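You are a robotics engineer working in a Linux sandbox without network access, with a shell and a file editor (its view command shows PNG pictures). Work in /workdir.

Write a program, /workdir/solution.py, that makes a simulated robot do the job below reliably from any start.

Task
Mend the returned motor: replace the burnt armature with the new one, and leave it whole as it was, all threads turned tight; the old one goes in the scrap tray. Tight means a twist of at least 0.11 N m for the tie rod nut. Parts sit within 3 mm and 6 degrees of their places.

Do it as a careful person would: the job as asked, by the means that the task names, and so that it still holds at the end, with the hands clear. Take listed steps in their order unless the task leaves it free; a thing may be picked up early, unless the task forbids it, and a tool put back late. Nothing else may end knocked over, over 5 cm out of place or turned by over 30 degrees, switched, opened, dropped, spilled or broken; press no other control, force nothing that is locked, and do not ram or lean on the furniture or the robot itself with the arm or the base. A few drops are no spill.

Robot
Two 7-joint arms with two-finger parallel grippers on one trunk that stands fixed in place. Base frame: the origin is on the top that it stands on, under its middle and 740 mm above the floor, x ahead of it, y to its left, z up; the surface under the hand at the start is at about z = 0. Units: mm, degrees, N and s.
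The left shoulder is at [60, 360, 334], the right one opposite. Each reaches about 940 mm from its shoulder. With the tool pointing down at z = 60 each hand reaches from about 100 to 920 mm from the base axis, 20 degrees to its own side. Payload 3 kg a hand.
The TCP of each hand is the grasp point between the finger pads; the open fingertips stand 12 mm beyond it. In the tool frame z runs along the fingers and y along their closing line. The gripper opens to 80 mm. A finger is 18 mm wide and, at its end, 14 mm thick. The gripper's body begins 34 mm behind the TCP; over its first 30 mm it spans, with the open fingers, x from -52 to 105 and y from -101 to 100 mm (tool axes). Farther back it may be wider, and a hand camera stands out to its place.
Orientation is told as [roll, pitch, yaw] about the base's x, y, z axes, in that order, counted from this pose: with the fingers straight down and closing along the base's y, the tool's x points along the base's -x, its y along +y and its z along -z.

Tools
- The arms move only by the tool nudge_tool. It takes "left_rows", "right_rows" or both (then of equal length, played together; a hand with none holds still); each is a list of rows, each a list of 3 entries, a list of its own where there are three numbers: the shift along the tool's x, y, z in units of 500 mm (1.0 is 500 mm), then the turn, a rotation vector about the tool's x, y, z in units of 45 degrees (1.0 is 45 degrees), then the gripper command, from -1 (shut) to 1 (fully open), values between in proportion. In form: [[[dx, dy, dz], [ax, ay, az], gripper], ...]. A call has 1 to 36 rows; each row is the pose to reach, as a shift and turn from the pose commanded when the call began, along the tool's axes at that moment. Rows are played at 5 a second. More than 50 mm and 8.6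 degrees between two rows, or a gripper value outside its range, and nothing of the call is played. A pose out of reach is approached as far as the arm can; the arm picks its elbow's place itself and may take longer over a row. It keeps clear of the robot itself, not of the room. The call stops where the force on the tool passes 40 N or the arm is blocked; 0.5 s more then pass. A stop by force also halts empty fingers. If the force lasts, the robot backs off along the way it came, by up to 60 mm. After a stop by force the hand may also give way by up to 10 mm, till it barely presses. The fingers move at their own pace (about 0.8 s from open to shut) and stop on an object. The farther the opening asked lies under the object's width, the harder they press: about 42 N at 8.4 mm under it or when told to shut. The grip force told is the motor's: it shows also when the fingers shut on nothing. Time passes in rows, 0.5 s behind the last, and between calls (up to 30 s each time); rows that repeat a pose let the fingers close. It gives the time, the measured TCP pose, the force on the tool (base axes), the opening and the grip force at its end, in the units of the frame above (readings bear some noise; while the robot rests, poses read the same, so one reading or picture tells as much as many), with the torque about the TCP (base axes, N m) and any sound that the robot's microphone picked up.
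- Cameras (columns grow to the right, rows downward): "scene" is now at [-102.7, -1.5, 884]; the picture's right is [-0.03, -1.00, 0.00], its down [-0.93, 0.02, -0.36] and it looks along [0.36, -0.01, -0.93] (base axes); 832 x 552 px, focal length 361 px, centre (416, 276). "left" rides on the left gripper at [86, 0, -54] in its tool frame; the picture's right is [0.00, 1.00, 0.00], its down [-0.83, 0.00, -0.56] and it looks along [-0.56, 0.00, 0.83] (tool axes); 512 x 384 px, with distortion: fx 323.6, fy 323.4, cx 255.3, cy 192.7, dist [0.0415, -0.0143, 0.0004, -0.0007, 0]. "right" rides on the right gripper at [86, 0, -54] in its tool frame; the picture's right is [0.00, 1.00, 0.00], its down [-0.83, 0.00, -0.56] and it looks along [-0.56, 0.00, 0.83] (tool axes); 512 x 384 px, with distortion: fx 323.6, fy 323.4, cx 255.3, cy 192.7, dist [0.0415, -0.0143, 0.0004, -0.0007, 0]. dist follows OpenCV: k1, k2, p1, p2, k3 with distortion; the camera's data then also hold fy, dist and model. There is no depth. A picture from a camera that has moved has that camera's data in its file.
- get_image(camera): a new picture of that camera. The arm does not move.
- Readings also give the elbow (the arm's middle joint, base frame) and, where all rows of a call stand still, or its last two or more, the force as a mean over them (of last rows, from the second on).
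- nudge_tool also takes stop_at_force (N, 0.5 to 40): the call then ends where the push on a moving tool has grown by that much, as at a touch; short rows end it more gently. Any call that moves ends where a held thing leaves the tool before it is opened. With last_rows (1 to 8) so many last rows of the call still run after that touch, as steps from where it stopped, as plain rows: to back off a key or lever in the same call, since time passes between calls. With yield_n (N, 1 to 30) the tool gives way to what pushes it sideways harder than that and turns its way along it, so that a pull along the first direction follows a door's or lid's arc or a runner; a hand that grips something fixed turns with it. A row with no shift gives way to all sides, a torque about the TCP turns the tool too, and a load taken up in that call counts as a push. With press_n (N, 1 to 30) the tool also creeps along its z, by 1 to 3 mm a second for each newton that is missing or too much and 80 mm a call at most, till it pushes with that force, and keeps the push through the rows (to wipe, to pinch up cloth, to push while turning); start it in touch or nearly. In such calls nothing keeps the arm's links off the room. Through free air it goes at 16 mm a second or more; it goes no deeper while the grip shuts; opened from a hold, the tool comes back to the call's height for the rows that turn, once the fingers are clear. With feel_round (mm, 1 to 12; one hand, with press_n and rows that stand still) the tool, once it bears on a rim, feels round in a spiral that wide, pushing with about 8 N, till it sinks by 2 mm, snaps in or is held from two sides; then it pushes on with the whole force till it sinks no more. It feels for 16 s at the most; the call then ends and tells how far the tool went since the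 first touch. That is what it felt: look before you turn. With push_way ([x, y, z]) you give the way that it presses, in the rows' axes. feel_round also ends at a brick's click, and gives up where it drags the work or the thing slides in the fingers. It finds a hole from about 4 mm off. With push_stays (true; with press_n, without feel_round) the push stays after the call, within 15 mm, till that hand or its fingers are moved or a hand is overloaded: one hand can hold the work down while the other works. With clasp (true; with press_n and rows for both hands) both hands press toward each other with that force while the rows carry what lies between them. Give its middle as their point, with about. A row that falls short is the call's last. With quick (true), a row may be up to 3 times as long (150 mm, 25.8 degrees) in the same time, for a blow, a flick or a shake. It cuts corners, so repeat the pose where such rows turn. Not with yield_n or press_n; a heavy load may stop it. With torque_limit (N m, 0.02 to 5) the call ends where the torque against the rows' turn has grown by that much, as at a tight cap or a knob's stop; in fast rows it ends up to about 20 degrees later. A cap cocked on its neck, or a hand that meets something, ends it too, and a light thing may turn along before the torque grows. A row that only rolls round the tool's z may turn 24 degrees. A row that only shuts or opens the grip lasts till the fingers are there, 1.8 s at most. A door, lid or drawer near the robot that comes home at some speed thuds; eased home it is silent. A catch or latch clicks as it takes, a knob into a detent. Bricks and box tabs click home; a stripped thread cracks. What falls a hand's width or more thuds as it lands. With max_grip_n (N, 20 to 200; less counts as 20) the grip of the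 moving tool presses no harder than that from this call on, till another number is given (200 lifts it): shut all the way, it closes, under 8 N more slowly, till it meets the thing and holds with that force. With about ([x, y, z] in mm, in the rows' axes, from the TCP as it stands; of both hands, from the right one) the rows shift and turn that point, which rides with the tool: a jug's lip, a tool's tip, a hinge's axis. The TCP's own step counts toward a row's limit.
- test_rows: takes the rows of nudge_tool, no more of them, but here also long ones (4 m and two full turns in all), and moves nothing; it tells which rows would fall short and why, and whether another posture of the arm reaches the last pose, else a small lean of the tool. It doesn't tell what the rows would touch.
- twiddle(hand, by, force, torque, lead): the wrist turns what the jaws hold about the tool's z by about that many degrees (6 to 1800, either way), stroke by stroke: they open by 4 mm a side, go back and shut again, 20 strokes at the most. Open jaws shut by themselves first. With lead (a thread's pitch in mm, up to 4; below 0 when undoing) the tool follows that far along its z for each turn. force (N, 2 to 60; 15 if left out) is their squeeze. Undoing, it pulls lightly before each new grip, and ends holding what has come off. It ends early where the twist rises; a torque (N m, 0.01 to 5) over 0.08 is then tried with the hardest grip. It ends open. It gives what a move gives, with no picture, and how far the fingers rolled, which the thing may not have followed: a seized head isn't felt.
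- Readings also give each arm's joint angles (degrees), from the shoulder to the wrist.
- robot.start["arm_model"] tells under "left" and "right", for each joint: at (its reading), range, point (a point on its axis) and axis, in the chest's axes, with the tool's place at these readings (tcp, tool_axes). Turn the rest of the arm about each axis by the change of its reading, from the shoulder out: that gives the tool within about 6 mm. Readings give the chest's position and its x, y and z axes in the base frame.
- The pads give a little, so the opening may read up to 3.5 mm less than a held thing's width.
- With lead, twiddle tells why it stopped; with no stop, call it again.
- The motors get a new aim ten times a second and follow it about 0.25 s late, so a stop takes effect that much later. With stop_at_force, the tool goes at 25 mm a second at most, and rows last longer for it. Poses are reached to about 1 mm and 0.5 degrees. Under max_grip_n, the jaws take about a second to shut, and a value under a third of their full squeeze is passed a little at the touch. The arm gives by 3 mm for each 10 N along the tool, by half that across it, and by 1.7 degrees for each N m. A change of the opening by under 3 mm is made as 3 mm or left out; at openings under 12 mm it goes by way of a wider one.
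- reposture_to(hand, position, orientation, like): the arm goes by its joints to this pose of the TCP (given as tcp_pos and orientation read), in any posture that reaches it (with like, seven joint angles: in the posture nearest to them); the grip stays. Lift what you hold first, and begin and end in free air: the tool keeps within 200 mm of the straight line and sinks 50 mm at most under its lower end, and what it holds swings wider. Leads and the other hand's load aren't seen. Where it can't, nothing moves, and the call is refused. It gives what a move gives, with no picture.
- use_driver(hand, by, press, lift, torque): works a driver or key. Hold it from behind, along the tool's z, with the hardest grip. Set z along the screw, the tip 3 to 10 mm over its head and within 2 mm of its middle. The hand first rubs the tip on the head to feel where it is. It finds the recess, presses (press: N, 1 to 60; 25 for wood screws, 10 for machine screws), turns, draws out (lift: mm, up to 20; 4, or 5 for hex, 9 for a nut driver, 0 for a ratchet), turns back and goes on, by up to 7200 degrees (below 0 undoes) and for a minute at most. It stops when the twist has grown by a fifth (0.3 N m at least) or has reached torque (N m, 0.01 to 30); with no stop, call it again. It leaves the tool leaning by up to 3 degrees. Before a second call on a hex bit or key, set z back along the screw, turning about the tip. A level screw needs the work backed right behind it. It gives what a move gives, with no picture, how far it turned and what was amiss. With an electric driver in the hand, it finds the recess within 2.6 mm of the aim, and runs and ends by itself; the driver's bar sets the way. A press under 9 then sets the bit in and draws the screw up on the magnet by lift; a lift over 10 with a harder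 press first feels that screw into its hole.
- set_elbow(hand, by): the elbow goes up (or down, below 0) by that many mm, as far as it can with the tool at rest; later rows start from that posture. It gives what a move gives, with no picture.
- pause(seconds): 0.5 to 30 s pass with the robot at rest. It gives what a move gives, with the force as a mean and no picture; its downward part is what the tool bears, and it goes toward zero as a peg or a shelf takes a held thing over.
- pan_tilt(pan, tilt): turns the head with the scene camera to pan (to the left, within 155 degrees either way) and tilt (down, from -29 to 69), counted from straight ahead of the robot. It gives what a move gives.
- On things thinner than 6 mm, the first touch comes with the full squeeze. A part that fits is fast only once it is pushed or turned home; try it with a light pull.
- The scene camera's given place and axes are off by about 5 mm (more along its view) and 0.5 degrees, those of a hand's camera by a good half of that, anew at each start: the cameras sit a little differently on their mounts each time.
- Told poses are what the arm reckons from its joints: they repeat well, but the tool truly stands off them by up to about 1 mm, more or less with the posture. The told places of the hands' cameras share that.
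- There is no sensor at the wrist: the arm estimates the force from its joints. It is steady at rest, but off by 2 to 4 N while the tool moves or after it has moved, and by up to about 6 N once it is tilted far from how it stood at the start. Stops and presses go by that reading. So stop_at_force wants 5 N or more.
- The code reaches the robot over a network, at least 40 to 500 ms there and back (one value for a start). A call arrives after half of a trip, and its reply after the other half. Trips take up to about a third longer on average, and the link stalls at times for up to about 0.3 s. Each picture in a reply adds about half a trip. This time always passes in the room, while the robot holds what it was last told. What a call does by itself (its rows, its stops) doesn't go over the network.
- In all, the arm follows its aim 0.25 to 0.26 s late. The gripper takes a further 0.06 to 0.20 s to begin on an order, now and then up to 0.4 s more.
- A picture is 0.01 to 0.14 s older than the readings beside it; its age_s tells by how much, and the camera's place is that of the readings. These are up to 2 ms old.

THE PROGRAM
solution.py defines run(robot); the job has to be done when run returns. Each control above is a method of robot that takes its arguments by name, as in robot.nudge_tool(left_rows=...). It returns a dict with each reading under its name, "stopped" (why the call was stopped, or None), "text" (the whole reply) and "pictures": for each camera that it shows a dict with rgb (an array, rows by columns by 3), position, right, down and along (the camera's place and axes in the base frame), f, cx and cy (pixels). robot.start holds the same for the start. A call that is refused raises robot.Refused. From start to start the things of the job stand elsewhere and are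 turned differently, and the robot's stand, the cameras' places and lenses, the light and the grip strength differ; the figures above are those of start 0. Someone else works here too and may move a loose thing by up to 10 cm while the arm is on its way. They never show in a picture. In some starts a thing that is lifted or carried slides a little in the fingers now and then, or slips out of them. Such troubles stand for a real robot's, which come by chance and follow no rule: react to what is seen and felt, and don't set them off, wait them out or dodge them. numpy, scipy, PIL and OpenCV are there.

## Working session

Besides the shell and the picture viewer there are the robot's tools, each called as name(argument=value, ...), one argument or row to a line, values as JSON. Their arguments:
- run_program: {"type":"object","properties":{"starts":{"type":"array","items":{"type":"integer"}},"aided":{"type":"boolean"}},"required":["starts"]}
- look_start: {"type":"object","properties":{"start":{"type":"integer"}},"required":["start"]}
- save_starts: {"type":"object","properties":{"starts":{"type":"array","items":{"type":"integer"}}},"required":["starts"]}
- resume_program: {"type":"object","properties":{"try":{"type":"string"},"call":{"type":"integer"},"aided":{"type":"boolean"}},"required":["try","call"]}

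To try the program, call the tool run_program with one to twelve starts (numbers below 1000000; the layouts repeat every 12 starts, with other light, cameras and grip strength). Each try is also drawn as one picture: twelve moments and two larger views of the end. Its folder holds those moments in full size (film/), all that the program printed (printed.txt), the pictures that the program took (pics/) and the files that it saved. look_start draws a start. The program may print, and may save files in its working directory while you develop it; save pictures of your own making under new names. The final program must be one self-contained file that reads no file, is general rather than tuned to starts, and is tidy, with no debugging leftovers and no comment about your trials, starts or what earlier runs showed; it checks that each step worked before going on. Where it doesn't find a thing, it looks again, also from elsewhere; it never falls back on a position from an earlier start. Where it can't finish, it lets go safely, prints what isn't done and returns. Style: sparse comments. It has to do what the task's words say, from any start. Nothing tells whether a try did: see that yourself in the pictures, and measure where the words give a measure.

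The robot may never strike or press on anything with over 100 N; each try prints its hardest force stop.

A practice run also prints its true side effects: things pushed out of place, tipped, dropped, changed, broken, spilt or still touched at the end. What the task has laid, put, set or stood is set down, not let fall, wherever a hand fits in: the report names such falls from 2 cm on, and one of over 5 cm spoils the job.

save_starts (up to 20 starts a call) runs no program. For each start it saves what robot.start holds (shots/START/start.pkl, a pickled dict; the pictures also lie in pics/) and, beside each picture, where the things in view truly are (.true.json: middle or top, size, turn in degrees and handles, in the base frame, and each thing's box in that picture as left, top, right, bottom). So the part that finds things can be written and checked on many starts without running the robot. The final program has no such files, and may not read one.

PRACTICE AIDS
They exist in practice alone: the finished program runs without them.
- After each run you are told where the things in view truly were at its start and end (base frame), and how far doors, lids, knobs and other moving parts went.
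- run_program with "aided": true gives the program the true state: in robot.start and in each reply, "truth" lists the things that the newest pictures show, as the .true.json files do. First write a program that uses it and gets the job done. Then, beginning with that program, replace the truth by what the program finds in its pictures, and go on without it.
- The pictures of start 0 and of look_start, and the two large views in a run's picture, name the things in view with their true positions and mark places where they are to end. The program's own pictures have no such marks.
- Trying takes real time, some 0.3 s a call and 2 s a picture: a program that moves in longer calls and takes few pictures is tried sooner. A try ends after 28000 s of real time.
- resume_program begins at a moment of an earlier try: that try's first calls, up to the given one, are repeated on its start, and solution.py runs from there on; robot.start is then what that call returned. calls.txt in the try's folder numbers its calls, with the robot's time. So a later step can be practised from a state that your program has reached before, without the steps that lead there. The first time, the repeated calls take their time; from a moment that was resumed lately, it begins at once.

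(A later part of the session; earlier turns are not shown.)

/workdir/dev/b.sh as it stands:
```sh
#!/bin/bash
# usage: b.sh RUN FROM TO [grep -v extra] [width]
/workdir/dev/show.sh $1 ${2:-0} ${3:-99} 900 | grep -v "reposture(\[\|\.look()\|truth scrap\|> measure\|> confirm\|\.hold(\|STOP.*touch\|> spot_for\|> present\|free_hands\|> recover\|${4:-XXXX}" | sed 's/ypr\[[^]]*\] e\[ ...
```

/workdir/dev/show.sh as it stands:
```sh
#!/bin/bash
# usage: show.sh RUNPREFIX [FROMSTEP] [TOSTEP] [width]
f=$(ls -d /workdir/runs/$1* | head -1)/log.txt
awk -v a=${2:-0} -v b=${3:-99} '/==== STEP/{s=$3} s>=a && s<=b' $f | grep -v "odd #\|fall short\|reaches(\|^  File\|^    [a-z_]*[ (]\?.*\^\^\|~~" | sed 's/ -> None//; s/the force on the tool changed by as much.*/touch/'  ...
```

View /tmp/a.png

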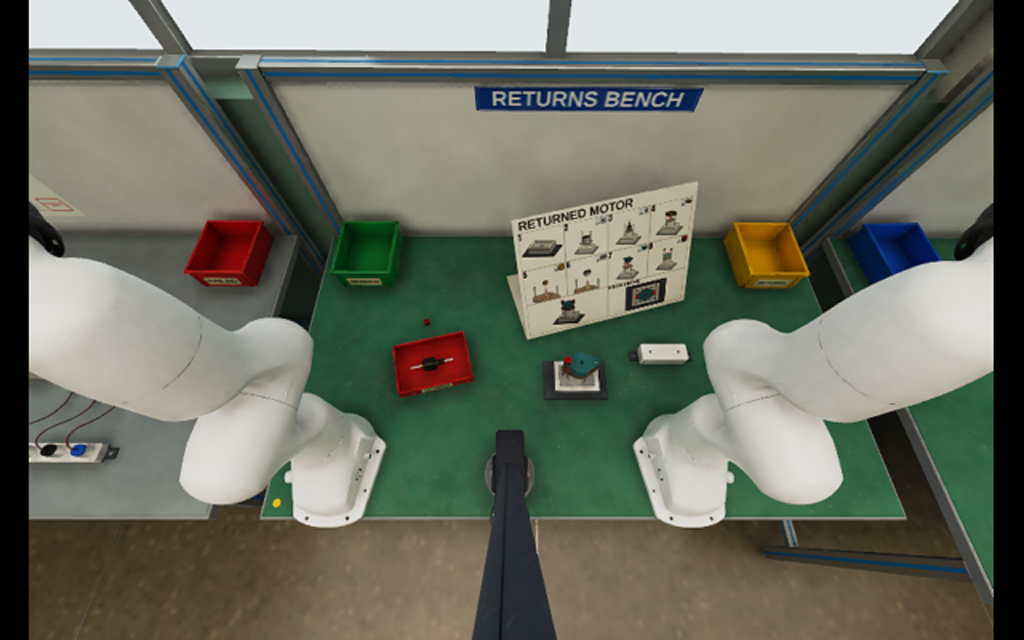

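```bash
cd /workdir && for r in 104 106; do dev/b.sh 035_start$r 11 11 "locate\|> find\|< find\|posture\|> take\|best_grasp" | sed 's/ypr\[[^]]*\]//; s/ T-\?0\.[0-9]*//' | awk '/L.settle/{n++; if(n>3 && n<9){skip=1}else{skip=0}} {if(!(skip && /settle|feel/))print}' | cut -c1-140 | head -36; echo; done; sed -n 440,446p runs/035_start100/log.txt | cut -c1-220
```

```text
 ==== STEP 11 fit the ring after call 369 t 839.9
 > fit(ring)
 truth new armature [209.0, -150.0, 64.0] yaw 169.0 tilt 0
 < measure -> Fit(0.86 [209.04 -150.6 0. ] -89.4) 
 > fetch(ring)
 < measure -> Fit(0.47 [368.33 389.6 0. ] 21.5) 
 L.feel([368.33 389.6 14. ]) -> False | #388 t872 p[368. 390.1 13.9] F[-0.9 0.4 -1.5] gap 59.8/0
 L.close_on(44 2.50) | #389 t874 p[368.1 390.1 13.9] F[-0.8 0.4 -1.5] gap 44.5/36
 > lower_onto(ring)
 L.settle([209.04 -150.6 124. ]  [-0.01 -0. 13.9 ]) | #393 t884 p[209.1 -150.5 137.4] F[0.5 -0.6 -1.2] gap 44.5/36
 L.feel([209.04 -150.58 85.9 ] 6 1.50) -> True | #394 t886 p[209. -150.7 136. ] F[0. -0.4 -0.4] gap 44.5/36
 L.settle([209.03 -149.7 124. ]  [-0.01 -0. 13.9 ]) | #396 t888 p[209.2 -149.5 137.7] F[0.6 -0.7 -1.1] gap 44.5/36
 L.feel([209.03 -149.68 85.9 ] 6 1.50) -> True | #397 t890 p[209.3 -149.8 136. ] F[0.4 -0.6 -0.2] gap 44.5/35
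 L.settle([209.05 -151.5 124. ]  [-0.01 -0. 13.9 ]) | #399 t892 p[209. -151.5 137.9] F[0.5 -0.4 -0.2] gap 44.5/36
 L.feel([209.05 -151.48 85.9 ] 6 1.50) -> True | #400 t894 p[209.1 -151.6 136. ] F[0. -0.9 -0.1] gap 44.5/36
 L.settle([209.05 -152.6 124. ]  [-0.01 -0. 13.9 ]) | #441 t957 p[209.5 -152.7 138.7] F[-0.6 0.5 -0.2] gap 44.5/36
 L.feel([209.25 -153.14 85.9 ] 6 1.50) -> True | #442 t959 p[209.8 -152.8 135.7] F[-0.5 0.9 0.5] gap 44.5/36
 !! lower_onto(ring) the ring does not go on 
 !! fit(ring) the ring does not go on 
 > park(L)
 < spot_for -> Fit(17.85 [280. 6. 0.] 270.0) 
 > set_down(L Fit(17.85 [280. 6. 0.] 270.0) Grasp([0. 0. 14.] [44. 60. 0. 0. 0. 0.]))
 L.feel([280. 6. 12.]) -> False | #450 t971 p[279.6 5.9 13.8] F[0.9 -0.9 2.5] gap 44.2/35
 L.release(60.20) | #451 t972 p[279.4 5.8 12.4] F[0.4 -0.6 0.7] gap 60.2/0
 ==== STEP 11 fit the ring after call 452 t 973.9
 > fit(ring)
 truth new armature [209.0, -150.0, 64.0] yaw 168.0 tilt 0
 truth brush ring [280.0, 4.0, 6.0] yaw -85.0 tilt 0
 < measure -> Fit(0.83 [208.75 -150.04 0. ] -89.8) 
 > fetch(ring)
 < measure -> Fit(0.69 [279.65 3.98 0. ] 274.9) 
 L.feel([279.65 3.98 14. ]) -> False | #472 t1011 p[279.7 3.6 14. ] F[0.2 -0.3 -1.4] gap 60.2/0
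 L.close_on(44 2.50) | #473 t1013 p[279.7 3.5 14.2] F[0.2 -0.2 -1.3] gap 43.9/36
 > lower_onto(ring)
 L.settle([208.75 -150.04 124. ]  [0.49 -0. 14.2 ]) | #478 t1022 p[208.9 -150.4 138.5] F[-0.8 0.2 -1.7] gap 43.9/36
 L.feel([209.03 -150.23 86.2 ] 6 1.50) -> True | #479 t1029 p[208.7 -150.5 90. ] F[-0.8 -0.1 -1.1] gap 43.9/36

 ==== STEP 11 fit the ring after call 357 t 779.4
 > fit(ring)
 truth new armature [209.0, -150.0, 64.0] yaw 0.0 tilt 0
 < measure -> Fit(0.84 [208.52 -150.05 0. ] -90.5) 
 > fetch(ring)
 truth rear bearing [376.0, 306.0, 4.0] yaw 0.0 tilt 0
 < measure -> Fit(0.32 [362.02 221.79 0. ] -23.3) 
 L.feel([362.02 221.79 14. ]) -> False | #377 t814 p[362.3 221.7 14.3] F[0.3 0.9 1.5] gap 60.5/0
 L.close_on(44 2.50) | #378 t816 p[362.2 221.7 14.2] F[0.3 0.9 1.5] gap 44.6/36
 > lower_onto(ring)
 L.settle([208.52 -150.05 124. ]  [0.2 -0. 14.2]) | #383 t825 p[208.4 -150.3 138.2] F[-0.4 1.1 1.8] gap 44.6/36
 L.feel([208.78 -150.05 86.2 ] 6 1.50) -> True | #384 t827 p[208.5 -150.3 135.8] F[0.7 1.3 3.3] gap 44.6/36
 L.settle([208.53 -149.15 124. ]  [0.2 -0. 14.2]) | #391 t837 p[209.1 -149.1 138.6] F[-0.1 1. 0.9] gap 44.6/36
 L.feel([208.66 -149.39 86.2 ] 6 1.50) -> True | #392 t839 p[209. -149.2 135.9] F[-0.8 0.8 2.3] gap 44.6/36
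 L.settle([208.51 -150.95 124. ]  [0.2 -0. 14.2]) | #395 t843 p[208.5 -151.1 138.4] F[1. 0.6 1. ] gap 44.6/36
 L.feel([208.6 -151.43 86.2 ] 6 1.50) -> True | #396 t844 p[208.6 -151.4 135.7] F[0.9 0. 0.4] gap 44.6/36
 L.settle([208.5 -152.05 124. ]  [0.2 -0. 14.2]) | #433 t899 p[208.4 -152.2 138.6] F[-0.6 0.8 0.1] gap 44.3/36
 L.feel([208.5 -152.33 86.2 ] 6 1.50) -> True | #434 t900 p[208.5 -152.1 135.4] F[-1.6 1.3 1.2] gap 44.3/36
 !! lower_onto(ring) the ring does not go on 
 !! fit(ring) the ring does not go on 
 > park(L)
 < spot_for -> Fit(16.88 [352. 54. 0.] 330.0) 
 > set_down(L Fit(16.88 [352. 54. 0.] 330.0) Grasp([0. 0. 14.] [44. 60. 0. 0. 0. 0.]))
 L.feel([352. 54. 12.]) -> False | #442 t912 p[352.4 53.5 13.5] F[0. -0.2 2.1] gap 44.3/36
 L.release(60.30) | #443 t913 p[352.4 54. 12.4] F[-0.5 -0.3 0.7] gap 60.5/0
 ==== STEP 11 fit the ring after call 444 t 914.6
 > fit(ring)
 truth brush ring [354.0, 53.0, 6.0] yaw -36.0 tilt 0
 < measure -> Fit(0.81 [208.58 -149.99 0. ] -90.4) 
 > fetch(ring)
 truth brush ring [360.0, 52.0, 6.0] yaw -36.0 tilt 0
 truth brush ring [440.0, 37.0, 6.0] yaw -30.0 tilt 0
 search(RING [352. 54. 0.] 160 ) -> Fit(0.91 [438.5 35.2 0. ] 148.8) 
 < measure -> Fit(0.73 [438.52 36.65 0. ] 149.4) 
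 L.feel([438.52 36.65 16.92]) -> False | #473 t960 p[438.4 36.9 16.9] F[-1.1 1.2 1.5] gap 60.5/0
 L.close_on(44 2.50) | #474 t961 p[438.4 36.9 17. ] F[-1.1 1. 1.7] gap 43.7/36

     reaches(L [400. 138.  14.] ypr[180.   0.   0.]) -> True 
    < spot_for -> Fit(15.70 [400. 138.   0.] 180.0) 
    > set_down(L Fit(15.70 [400. 138.   0.] 180.0) Grasp([ 0.  0. 14.] [44. 60.  0.  0.  0.  0.]))
     L.feel([400. 138.  12.]) -> False | #475 t1035 p[399.6 137.7  13.6] ypr[180.   -0.1   0. ] e[-0.4 -0.3  1.6] F[-0.2 -2.4  3. ] T-0.07 gap 44.7/42 j[  27    3  -12 -137]
        STOP #476 nudge_tool stopped in row 1 (left hand): the force on the tool passed its limit at 40 N (the readings are from after the stop); the commanded pose is now the mea
     L.release(60.70) -> None | #477 t1037 p[399.3 137.7  12.6] ypr[179.9  -0.1   0. ] e[0.1 0.1 0. ] F[-0.1 -0.2  0.9] T-0.14 gap 60.6/0 j[  27    3  -12 -137]
 ==== STEP 11 fit the ring after call 478 t 1038.3
```

```bash
cd /workdir && wc -l src/*.py && cat src/1_shapes.py
```

```text
  253 src/1_shapes.py
  257 src/2_arm.py
  197 src/3_bench.py
  630 src/4_job.py
 1337 total
"""Replaces the armature of the returned motor.

The left hand strips and rebuilds the motor. The right hand holds the old armature while its
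bearing is pulled, lays it in the tray, and holds the new one upright for the left hand to take.
Units are mm, degrees and N, in the base frame.
"""
from collections import namedtuple
from functools import partial
from itertools import chain

import cv2
import numpy as np
from scipy.spatial.transform import Rotation

UP = np.array([0.0, 0.0, 1.0])
DOWN_AXES = np.diag([-1.0, 1.0, -1.0])


def turn(yaw):
    return Rotation.from_euler('z', yaw, degrees=True).as_matrix()


def frame(yaw, pitch=0.0, roll=0.0):
    """Tool axes: fingers down, then pitched about their closing line, rolled and turned."""
    return Rotation.from_euler('ZXY', [yaw, roll, pitch], degrees=True).as_matrix() @ DOWN_AXES


def along(yaw):
    return turn(yaw)[:, 0]


def direction(vector):
    return np.degrees(np.arctan2(vector[1], vector[0]))


def wrap(angle, period=360.0):
    return (angle + period / 2) % period - period / 2


def level(point, z):
    return np.array([point[0], point[1], z], float)


def apart(a, b):
    return np.hypot(a[0] - b[0], a[1] - b[1])


def ramp(value, zero, one):
    return np.clip((value - zero) / (one - zero), 0, 1)


# Shapes: convex pieces under the colour they show, with the long side along x and the foot at z = 0.

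def post(radius, low, high, x=0.0):
    a = np.linspace(0, 2 * np.pi, 48, endpoint=False)
    return np.vstack([np.c_[x + radius * np.cos(a), radius * np.sin(a), 0 * a + z] for z in (low, high)])


def flange(radius, low, high):
    return np.vstack([post(radius, low, high), post(6, low, high, -ROD), post(6, low, high, ROD)])


def roller(radius, start, end):
    return post(radius, start, end)[:, ::-1] + CORE_RADIUS * UP


def block(length, width, high):
    return np.array([[x * length / 2, y * width / 2, z] for x in (-1, 1) for y in (-1, 1) for z in (0, high)])


ROD = 31.0
CORE_RADIUS = 15.0

# Marks are small round features, such as holes, that give the place more exactly than an outline.
Shape = namedtuple('Shape', 'period layers marks', defaults=[()])
Fit = namedtuple('Fit', 'score place yaw')


def coloured(period, colour, pieces, marks=()):
    return Shape(period, [('solid', pieces), (colour, pieces)], marks)


def holes(radius, z, *offsets):
    return [('dark', post(radius, z, z, x)) for x in offsets]


NUT = coloured(0, 'red', [post(7.2, 3.5, 14)], holes(1.9, 14, 0))
UPTURNED_NUT = coloured(0, 'red', [post(7.2, 1.5, 12), post(5, 12, 14)], holes(1.9, 14, 0))
SPACER = coloured(0, 'brass', [post(6, 1, 8)], holes(2.6, 8, 0))
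BEARING = coloured(0, 'grey', [post(9.5, 0, 7)], holes(2.5, 7, 0))
RING = coloured(180, 'warm', [flange(22, 0, 12)], holes(2.8, 12, -ROD, ROD))
SHIELD = coloured(180, 'teal', [flange(22.5, 23, 27), post(22, 0, 27)], holes(2.8, 27, -ROD, ROD))
ARMATURE = Shape(360, [
    ('solid', [roller(2.5, -45, 55.7), roller(12, -17, 17.5), roller(15, -12.5, 12.5), roller(6.3, 17, 35.5)]),
    ('warm', [roller(6.3, 19.5, 35.5)])])
BURNT = Shape(360, [('black', [roller(12, -17, 17.5), roller(15, -12.5, 12.5), roller(6.3, 17, 35.5)])])
MOTOR = Shape(180, [('red', [post(7, 115, 129, -ROD), post(7, 115, 129, ROD)]),
                    ('teal', [flange(22.5, 111, 115), post(22, 88, 115)])], holes(1.9, 129, -ROD, ROD))
RODS = Shape(180, [('solid', [post(2, 110, 122, x) for x in (-ROD, ROD)])],
             [('solid', post(2, 110, 122, x)) for x in (-ROD, ROD)])
ROD_TIP = Shape(0, [('steel', [post(2, 116, 122)])], [('steel', post(2, 116, 122))])
STAND = coloured(180, 'grey', [block(104, 40, 35), block(148, 22, 4)])
TRAY = coloured(180, 'red', [block(170, 120, 30)])
BIN = Shape(180, [('solid', [block(160, 140, 70)])])
LEAFLET = Shape(360, [('solid', [np.array([[x, y, z] for y in (-210, 210) for x, z in ((0, 0), (42, 60), (90, 0))])])])

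SEEN = 0.3
CLEAR_ROWS = 272  # lower down in a hand camera's picture are the fingers


class View:
    """A picture, split into colours by their hue relative to the green mat."""

    def __init__(self, picture, shift=0.0, rows=None):
        self.picture = picture
        self.origin = np.array(picture['position'], float) + shift
        self.axes = np.array([picture[key] for key in ('right', 'down', 'along')], float)
        light = np.log(cv2.GaussianBlur(np.asarray(picture['rgb'], np.float32), (0, 0), 0.7) + 4)
        hue = light[..., ::2] - light[..., 1:2]
        mat = np.array([-0.62, -0.31], np.float32)
        for spread in ((0.3, 0.2), (0.2, 0.08)):
            alike = (np.abs(hue - mat) < spread).all(-1)
            if alike.sum() > 2000:
                mat = np.median(hue[alike], axis=0)
        r, b = np.moveaxis(hue - mat, -1, 0)
        seen = np.zeros_like(r)
        seen[1:rows or -1, 1:-1] = 1
        solid = ramp(np.maximum(abs(r) / 0.3, abs(b) / 0.13), 0.8, 1.6)
        bright = np.exp(light.max(-1))
        dark = 1 - bright / np.median(bright)
        colours = dict(solid=solid, dark=dark, black=ramp(dark, 0.35, 0.65),
                       red=ramp(r, 0.8, 1.7) * ramp(b, -0.3, -0.1),
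                       teal=ramp(b, 0.08, 0.24) * ramp(r, 0.42, 0.25),
                       warm=ramp(r, 0.45, 0.85) * ramp(b, 0.02, -0.1),
                       brass=ramp(r, 0.2, 0.5) * ramp(b, -0.25, -0.6),
                       steel=ramp(r, 0.2, 0.5) * ramp(r, 1.0, 0.8) * ramp(b, -0.1, 0.1),
                       grey=solid * ramp(r, 1.0, 0.8) * ramp(b, -0.15, 0.0))
        self.colours = {name: seen * share for name, share in colours.items()}

    def project(self, points):
        x, y, depth = np.moveaxis((points - self.origin) @ self.axes.T, -1, 0)
        x, y = x / np.maximum(depth, 1), y / np.maximum(depth, 1)
        k1, k2, p1, p2, _ = self.picture.get('dist', [0] * 5)
        r2 = np.minimum(x * x + y * y, 2)
        scale = 1 + k1 * r2 + k2 * r2 * r2
        u = x * scale + 2 * p1 * x * y + p2 * (r2 + 2 * x * x)
        v = y * scale + 2 * p2 * x * y + p1 * (r2 + 2 * y * y)
        f = self.picture['f']
        return (np.float32(f * u + self.picture['cx']), np.float32(self.picture.get('fy', f) * v + self.picture['cy']))

    def sample(self, colour, points):
        return cv2.remap(self.colours[colour], *self.project(points), cv2.INTER_LINEAR)

    def cast(self, points, z):
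        """Where the points appear to lie on the level z."""
        rays = points - self.origin
        return self.origin + rays * (z - self.origin[2]) / rays[:, 2:]

    def match(self, shape, place, yaws, reach, cell, blur, possible=None):
        """Slides the shape's outlines over a plan of the picture; a perfect fit scores 1."""
        corners = np.vstack([piece for _, pieces in shape.layers for piece in pieces])
        z = place[2] + corners[:, 2].mean()
        outlines = [[[(self.cast(piece @ turn(yaw).T + place, z) - place)[:, :2] / cell for piece in pieces]
                     for _, pieces in shape.layers] for yaw in yaws]
        half = int(max(abs(piece).max() for o in outlines for pieces in o for piece in pieces) + 4 * blur / cell) + 2
        slide = int(reach / cell) + 1
        steps = np.arange(-half - slide, half + slide + 1) * cell
        plane = np.stack([*np.meshgrid(steps + place[0], steps + place[1]), np.full((len(steps),) * 2, z)], -1)
        plans = [self.sample(colour, plane) for colour, _ in shape.layers]
        scores = np.ones((len(yaws), 2 * slide + 1, 2 * slide + 1), np.float32)
        for score, outline in zip(scores, outlines):
            for plan, pieces in zip(plans, outline):
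                mask = np.zeros((2 * half + 1,) * 2, np.uint8)
                for piece in pieces:
                    cv2.fillConvexPoly(mask, cv2.convexHull(np.int32(np.round((piece + half) * 16))), 1, shift=4)
                mask = np.float32(mask)
                kernel = -cv2.Laplacian(cv2.GaussianBlur(mask, (0, 0), blur / cell), -1)
                fit = cv2.matchTemplate(plan, kernel / (kernel * mask).sum(), cv2.TM_CCORR)
                score *= np.maximum(fit, 1e-3) ** (1 / len(plans))
        if possible:
            scores *= possible(plane[half:-half, half:-half])
        k, v, u = np.unravel_index(scores.argmax(), scores.shape)
        shift = np.array([summit(scores[k, v]) - slide, summit(scores[k, :, u]) - slide, 0]) * cell
        yaw = np.interp(summit(scores.max((1, 2))), np.arange(len(yaws)), yaws)
        return Fit(float(scores[k, v, u]), place + shift, yaw)

    def pixel(self, place):
        return np.linalg.norm(place - self.origin) / self.picture['f']

    def search(self, shape, place, reach, possible=None):
        """Looks for the shape, turned any way, within reach of a place."""
        cell = max(1.0, self.pixel(place))
        fit = self.match(shape, place, np.arange(0, shape.period or 1, 8.0), reach, cell, 2 * cell, possible)
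        return self.refine(shape, fit.place, fit.yaw, 6 * cell)

    def refine(self, shape, place, yaw, reach=6.0):
        pixel = self.pixel(place + shape.layers[0][1][0][:, 2].max() * UP)
        yaws = yaw + (np.arange(-8, 9, 2.0) if shape.period else np.zeros(1))
        return self.match(shape, np.array(place, float), yaws, reach, pixel, 3 * pixel)

    def pinpoint(self, shape, fit):
        """Corrects the fit of an outline by the shape's marks."""
        spots = []
        for colour, piece in shape.marks:
            spot = turn(fit.yaw) @ piece.mean(0)
            pixel = self.pixel(fit.place + spot)
            mark = Shape(0, [(colour, [piece - level(piece.mean(0), 0)])])
            start = fit.place + level(spot, 0)
            found = self.match(mark, start, [0.0], 3.0, pixel / 3, 1.5 * pixel)
            if found.score < 0.12:
                return fit
            spots.append(found.place)
        if not spots:
            return fit
        line = spots[-1] - spots[0]
        return Fit(fit.score, np.mean(spots, 0), fit.yaw + (line.any() and wrap(direction(line) - fit.yaw, 180)))

    def discord(self, shape, guess):
        """How far the shape's mark lies from where its outline puts it."""
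        outline = self.refine(shape, guess.place, guess.yaw)
        marked = self.pinpoint(shape, outline)
        return np.inf if marked is outline else apart(marked.place, outline.place)

    def locate(self, shape, guess, reach):
        fit = self.refine(shape, guess.place, guess.yaw, reach)
        return self.pinpoint(shape, self.refine(shape, fit.place, fit.yaw))


def mean_fit(fits, shape):
    first, second = fits[0], fits[-1]
    yaw = first.yaw + wrap(second.yaw - first.yaw, shape.period or 360) / 2
    return Fit(min(first.score, second.score), (first.place + second.place) / 2, yaw)


def height_of(shape):
    return max(piece[:, 2].max() for _, pieces in shape.layers for piece in pieces)


def triangulate(views, fits, shape):
    """Moves two fits along their lines of sight to the height at which they agree best."""
    rays = [fit.place + height_of(shape) / 2 * UP - view.origin for view, fit in zip(views, fits)]
    rays = [ray / ray[2] for ray in rays]
    spread = rays[1] - rays[0]
    lift = (fits[0].place - fits[1].place) @ spread / (spread @ spread)
    return [fit._replace(place=fit.place + lift * ray) for fit, ray in zip(fits, rays)]


def summit(values):
    i = int(np.argmax(values))
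    if not 0 < i < len(values) - 1:
        return i
    before, top, after = values[i - 1:i + 2]
    return i + 0.5 * (after - before) / max(2 * top - before - after, 1e-9)
```

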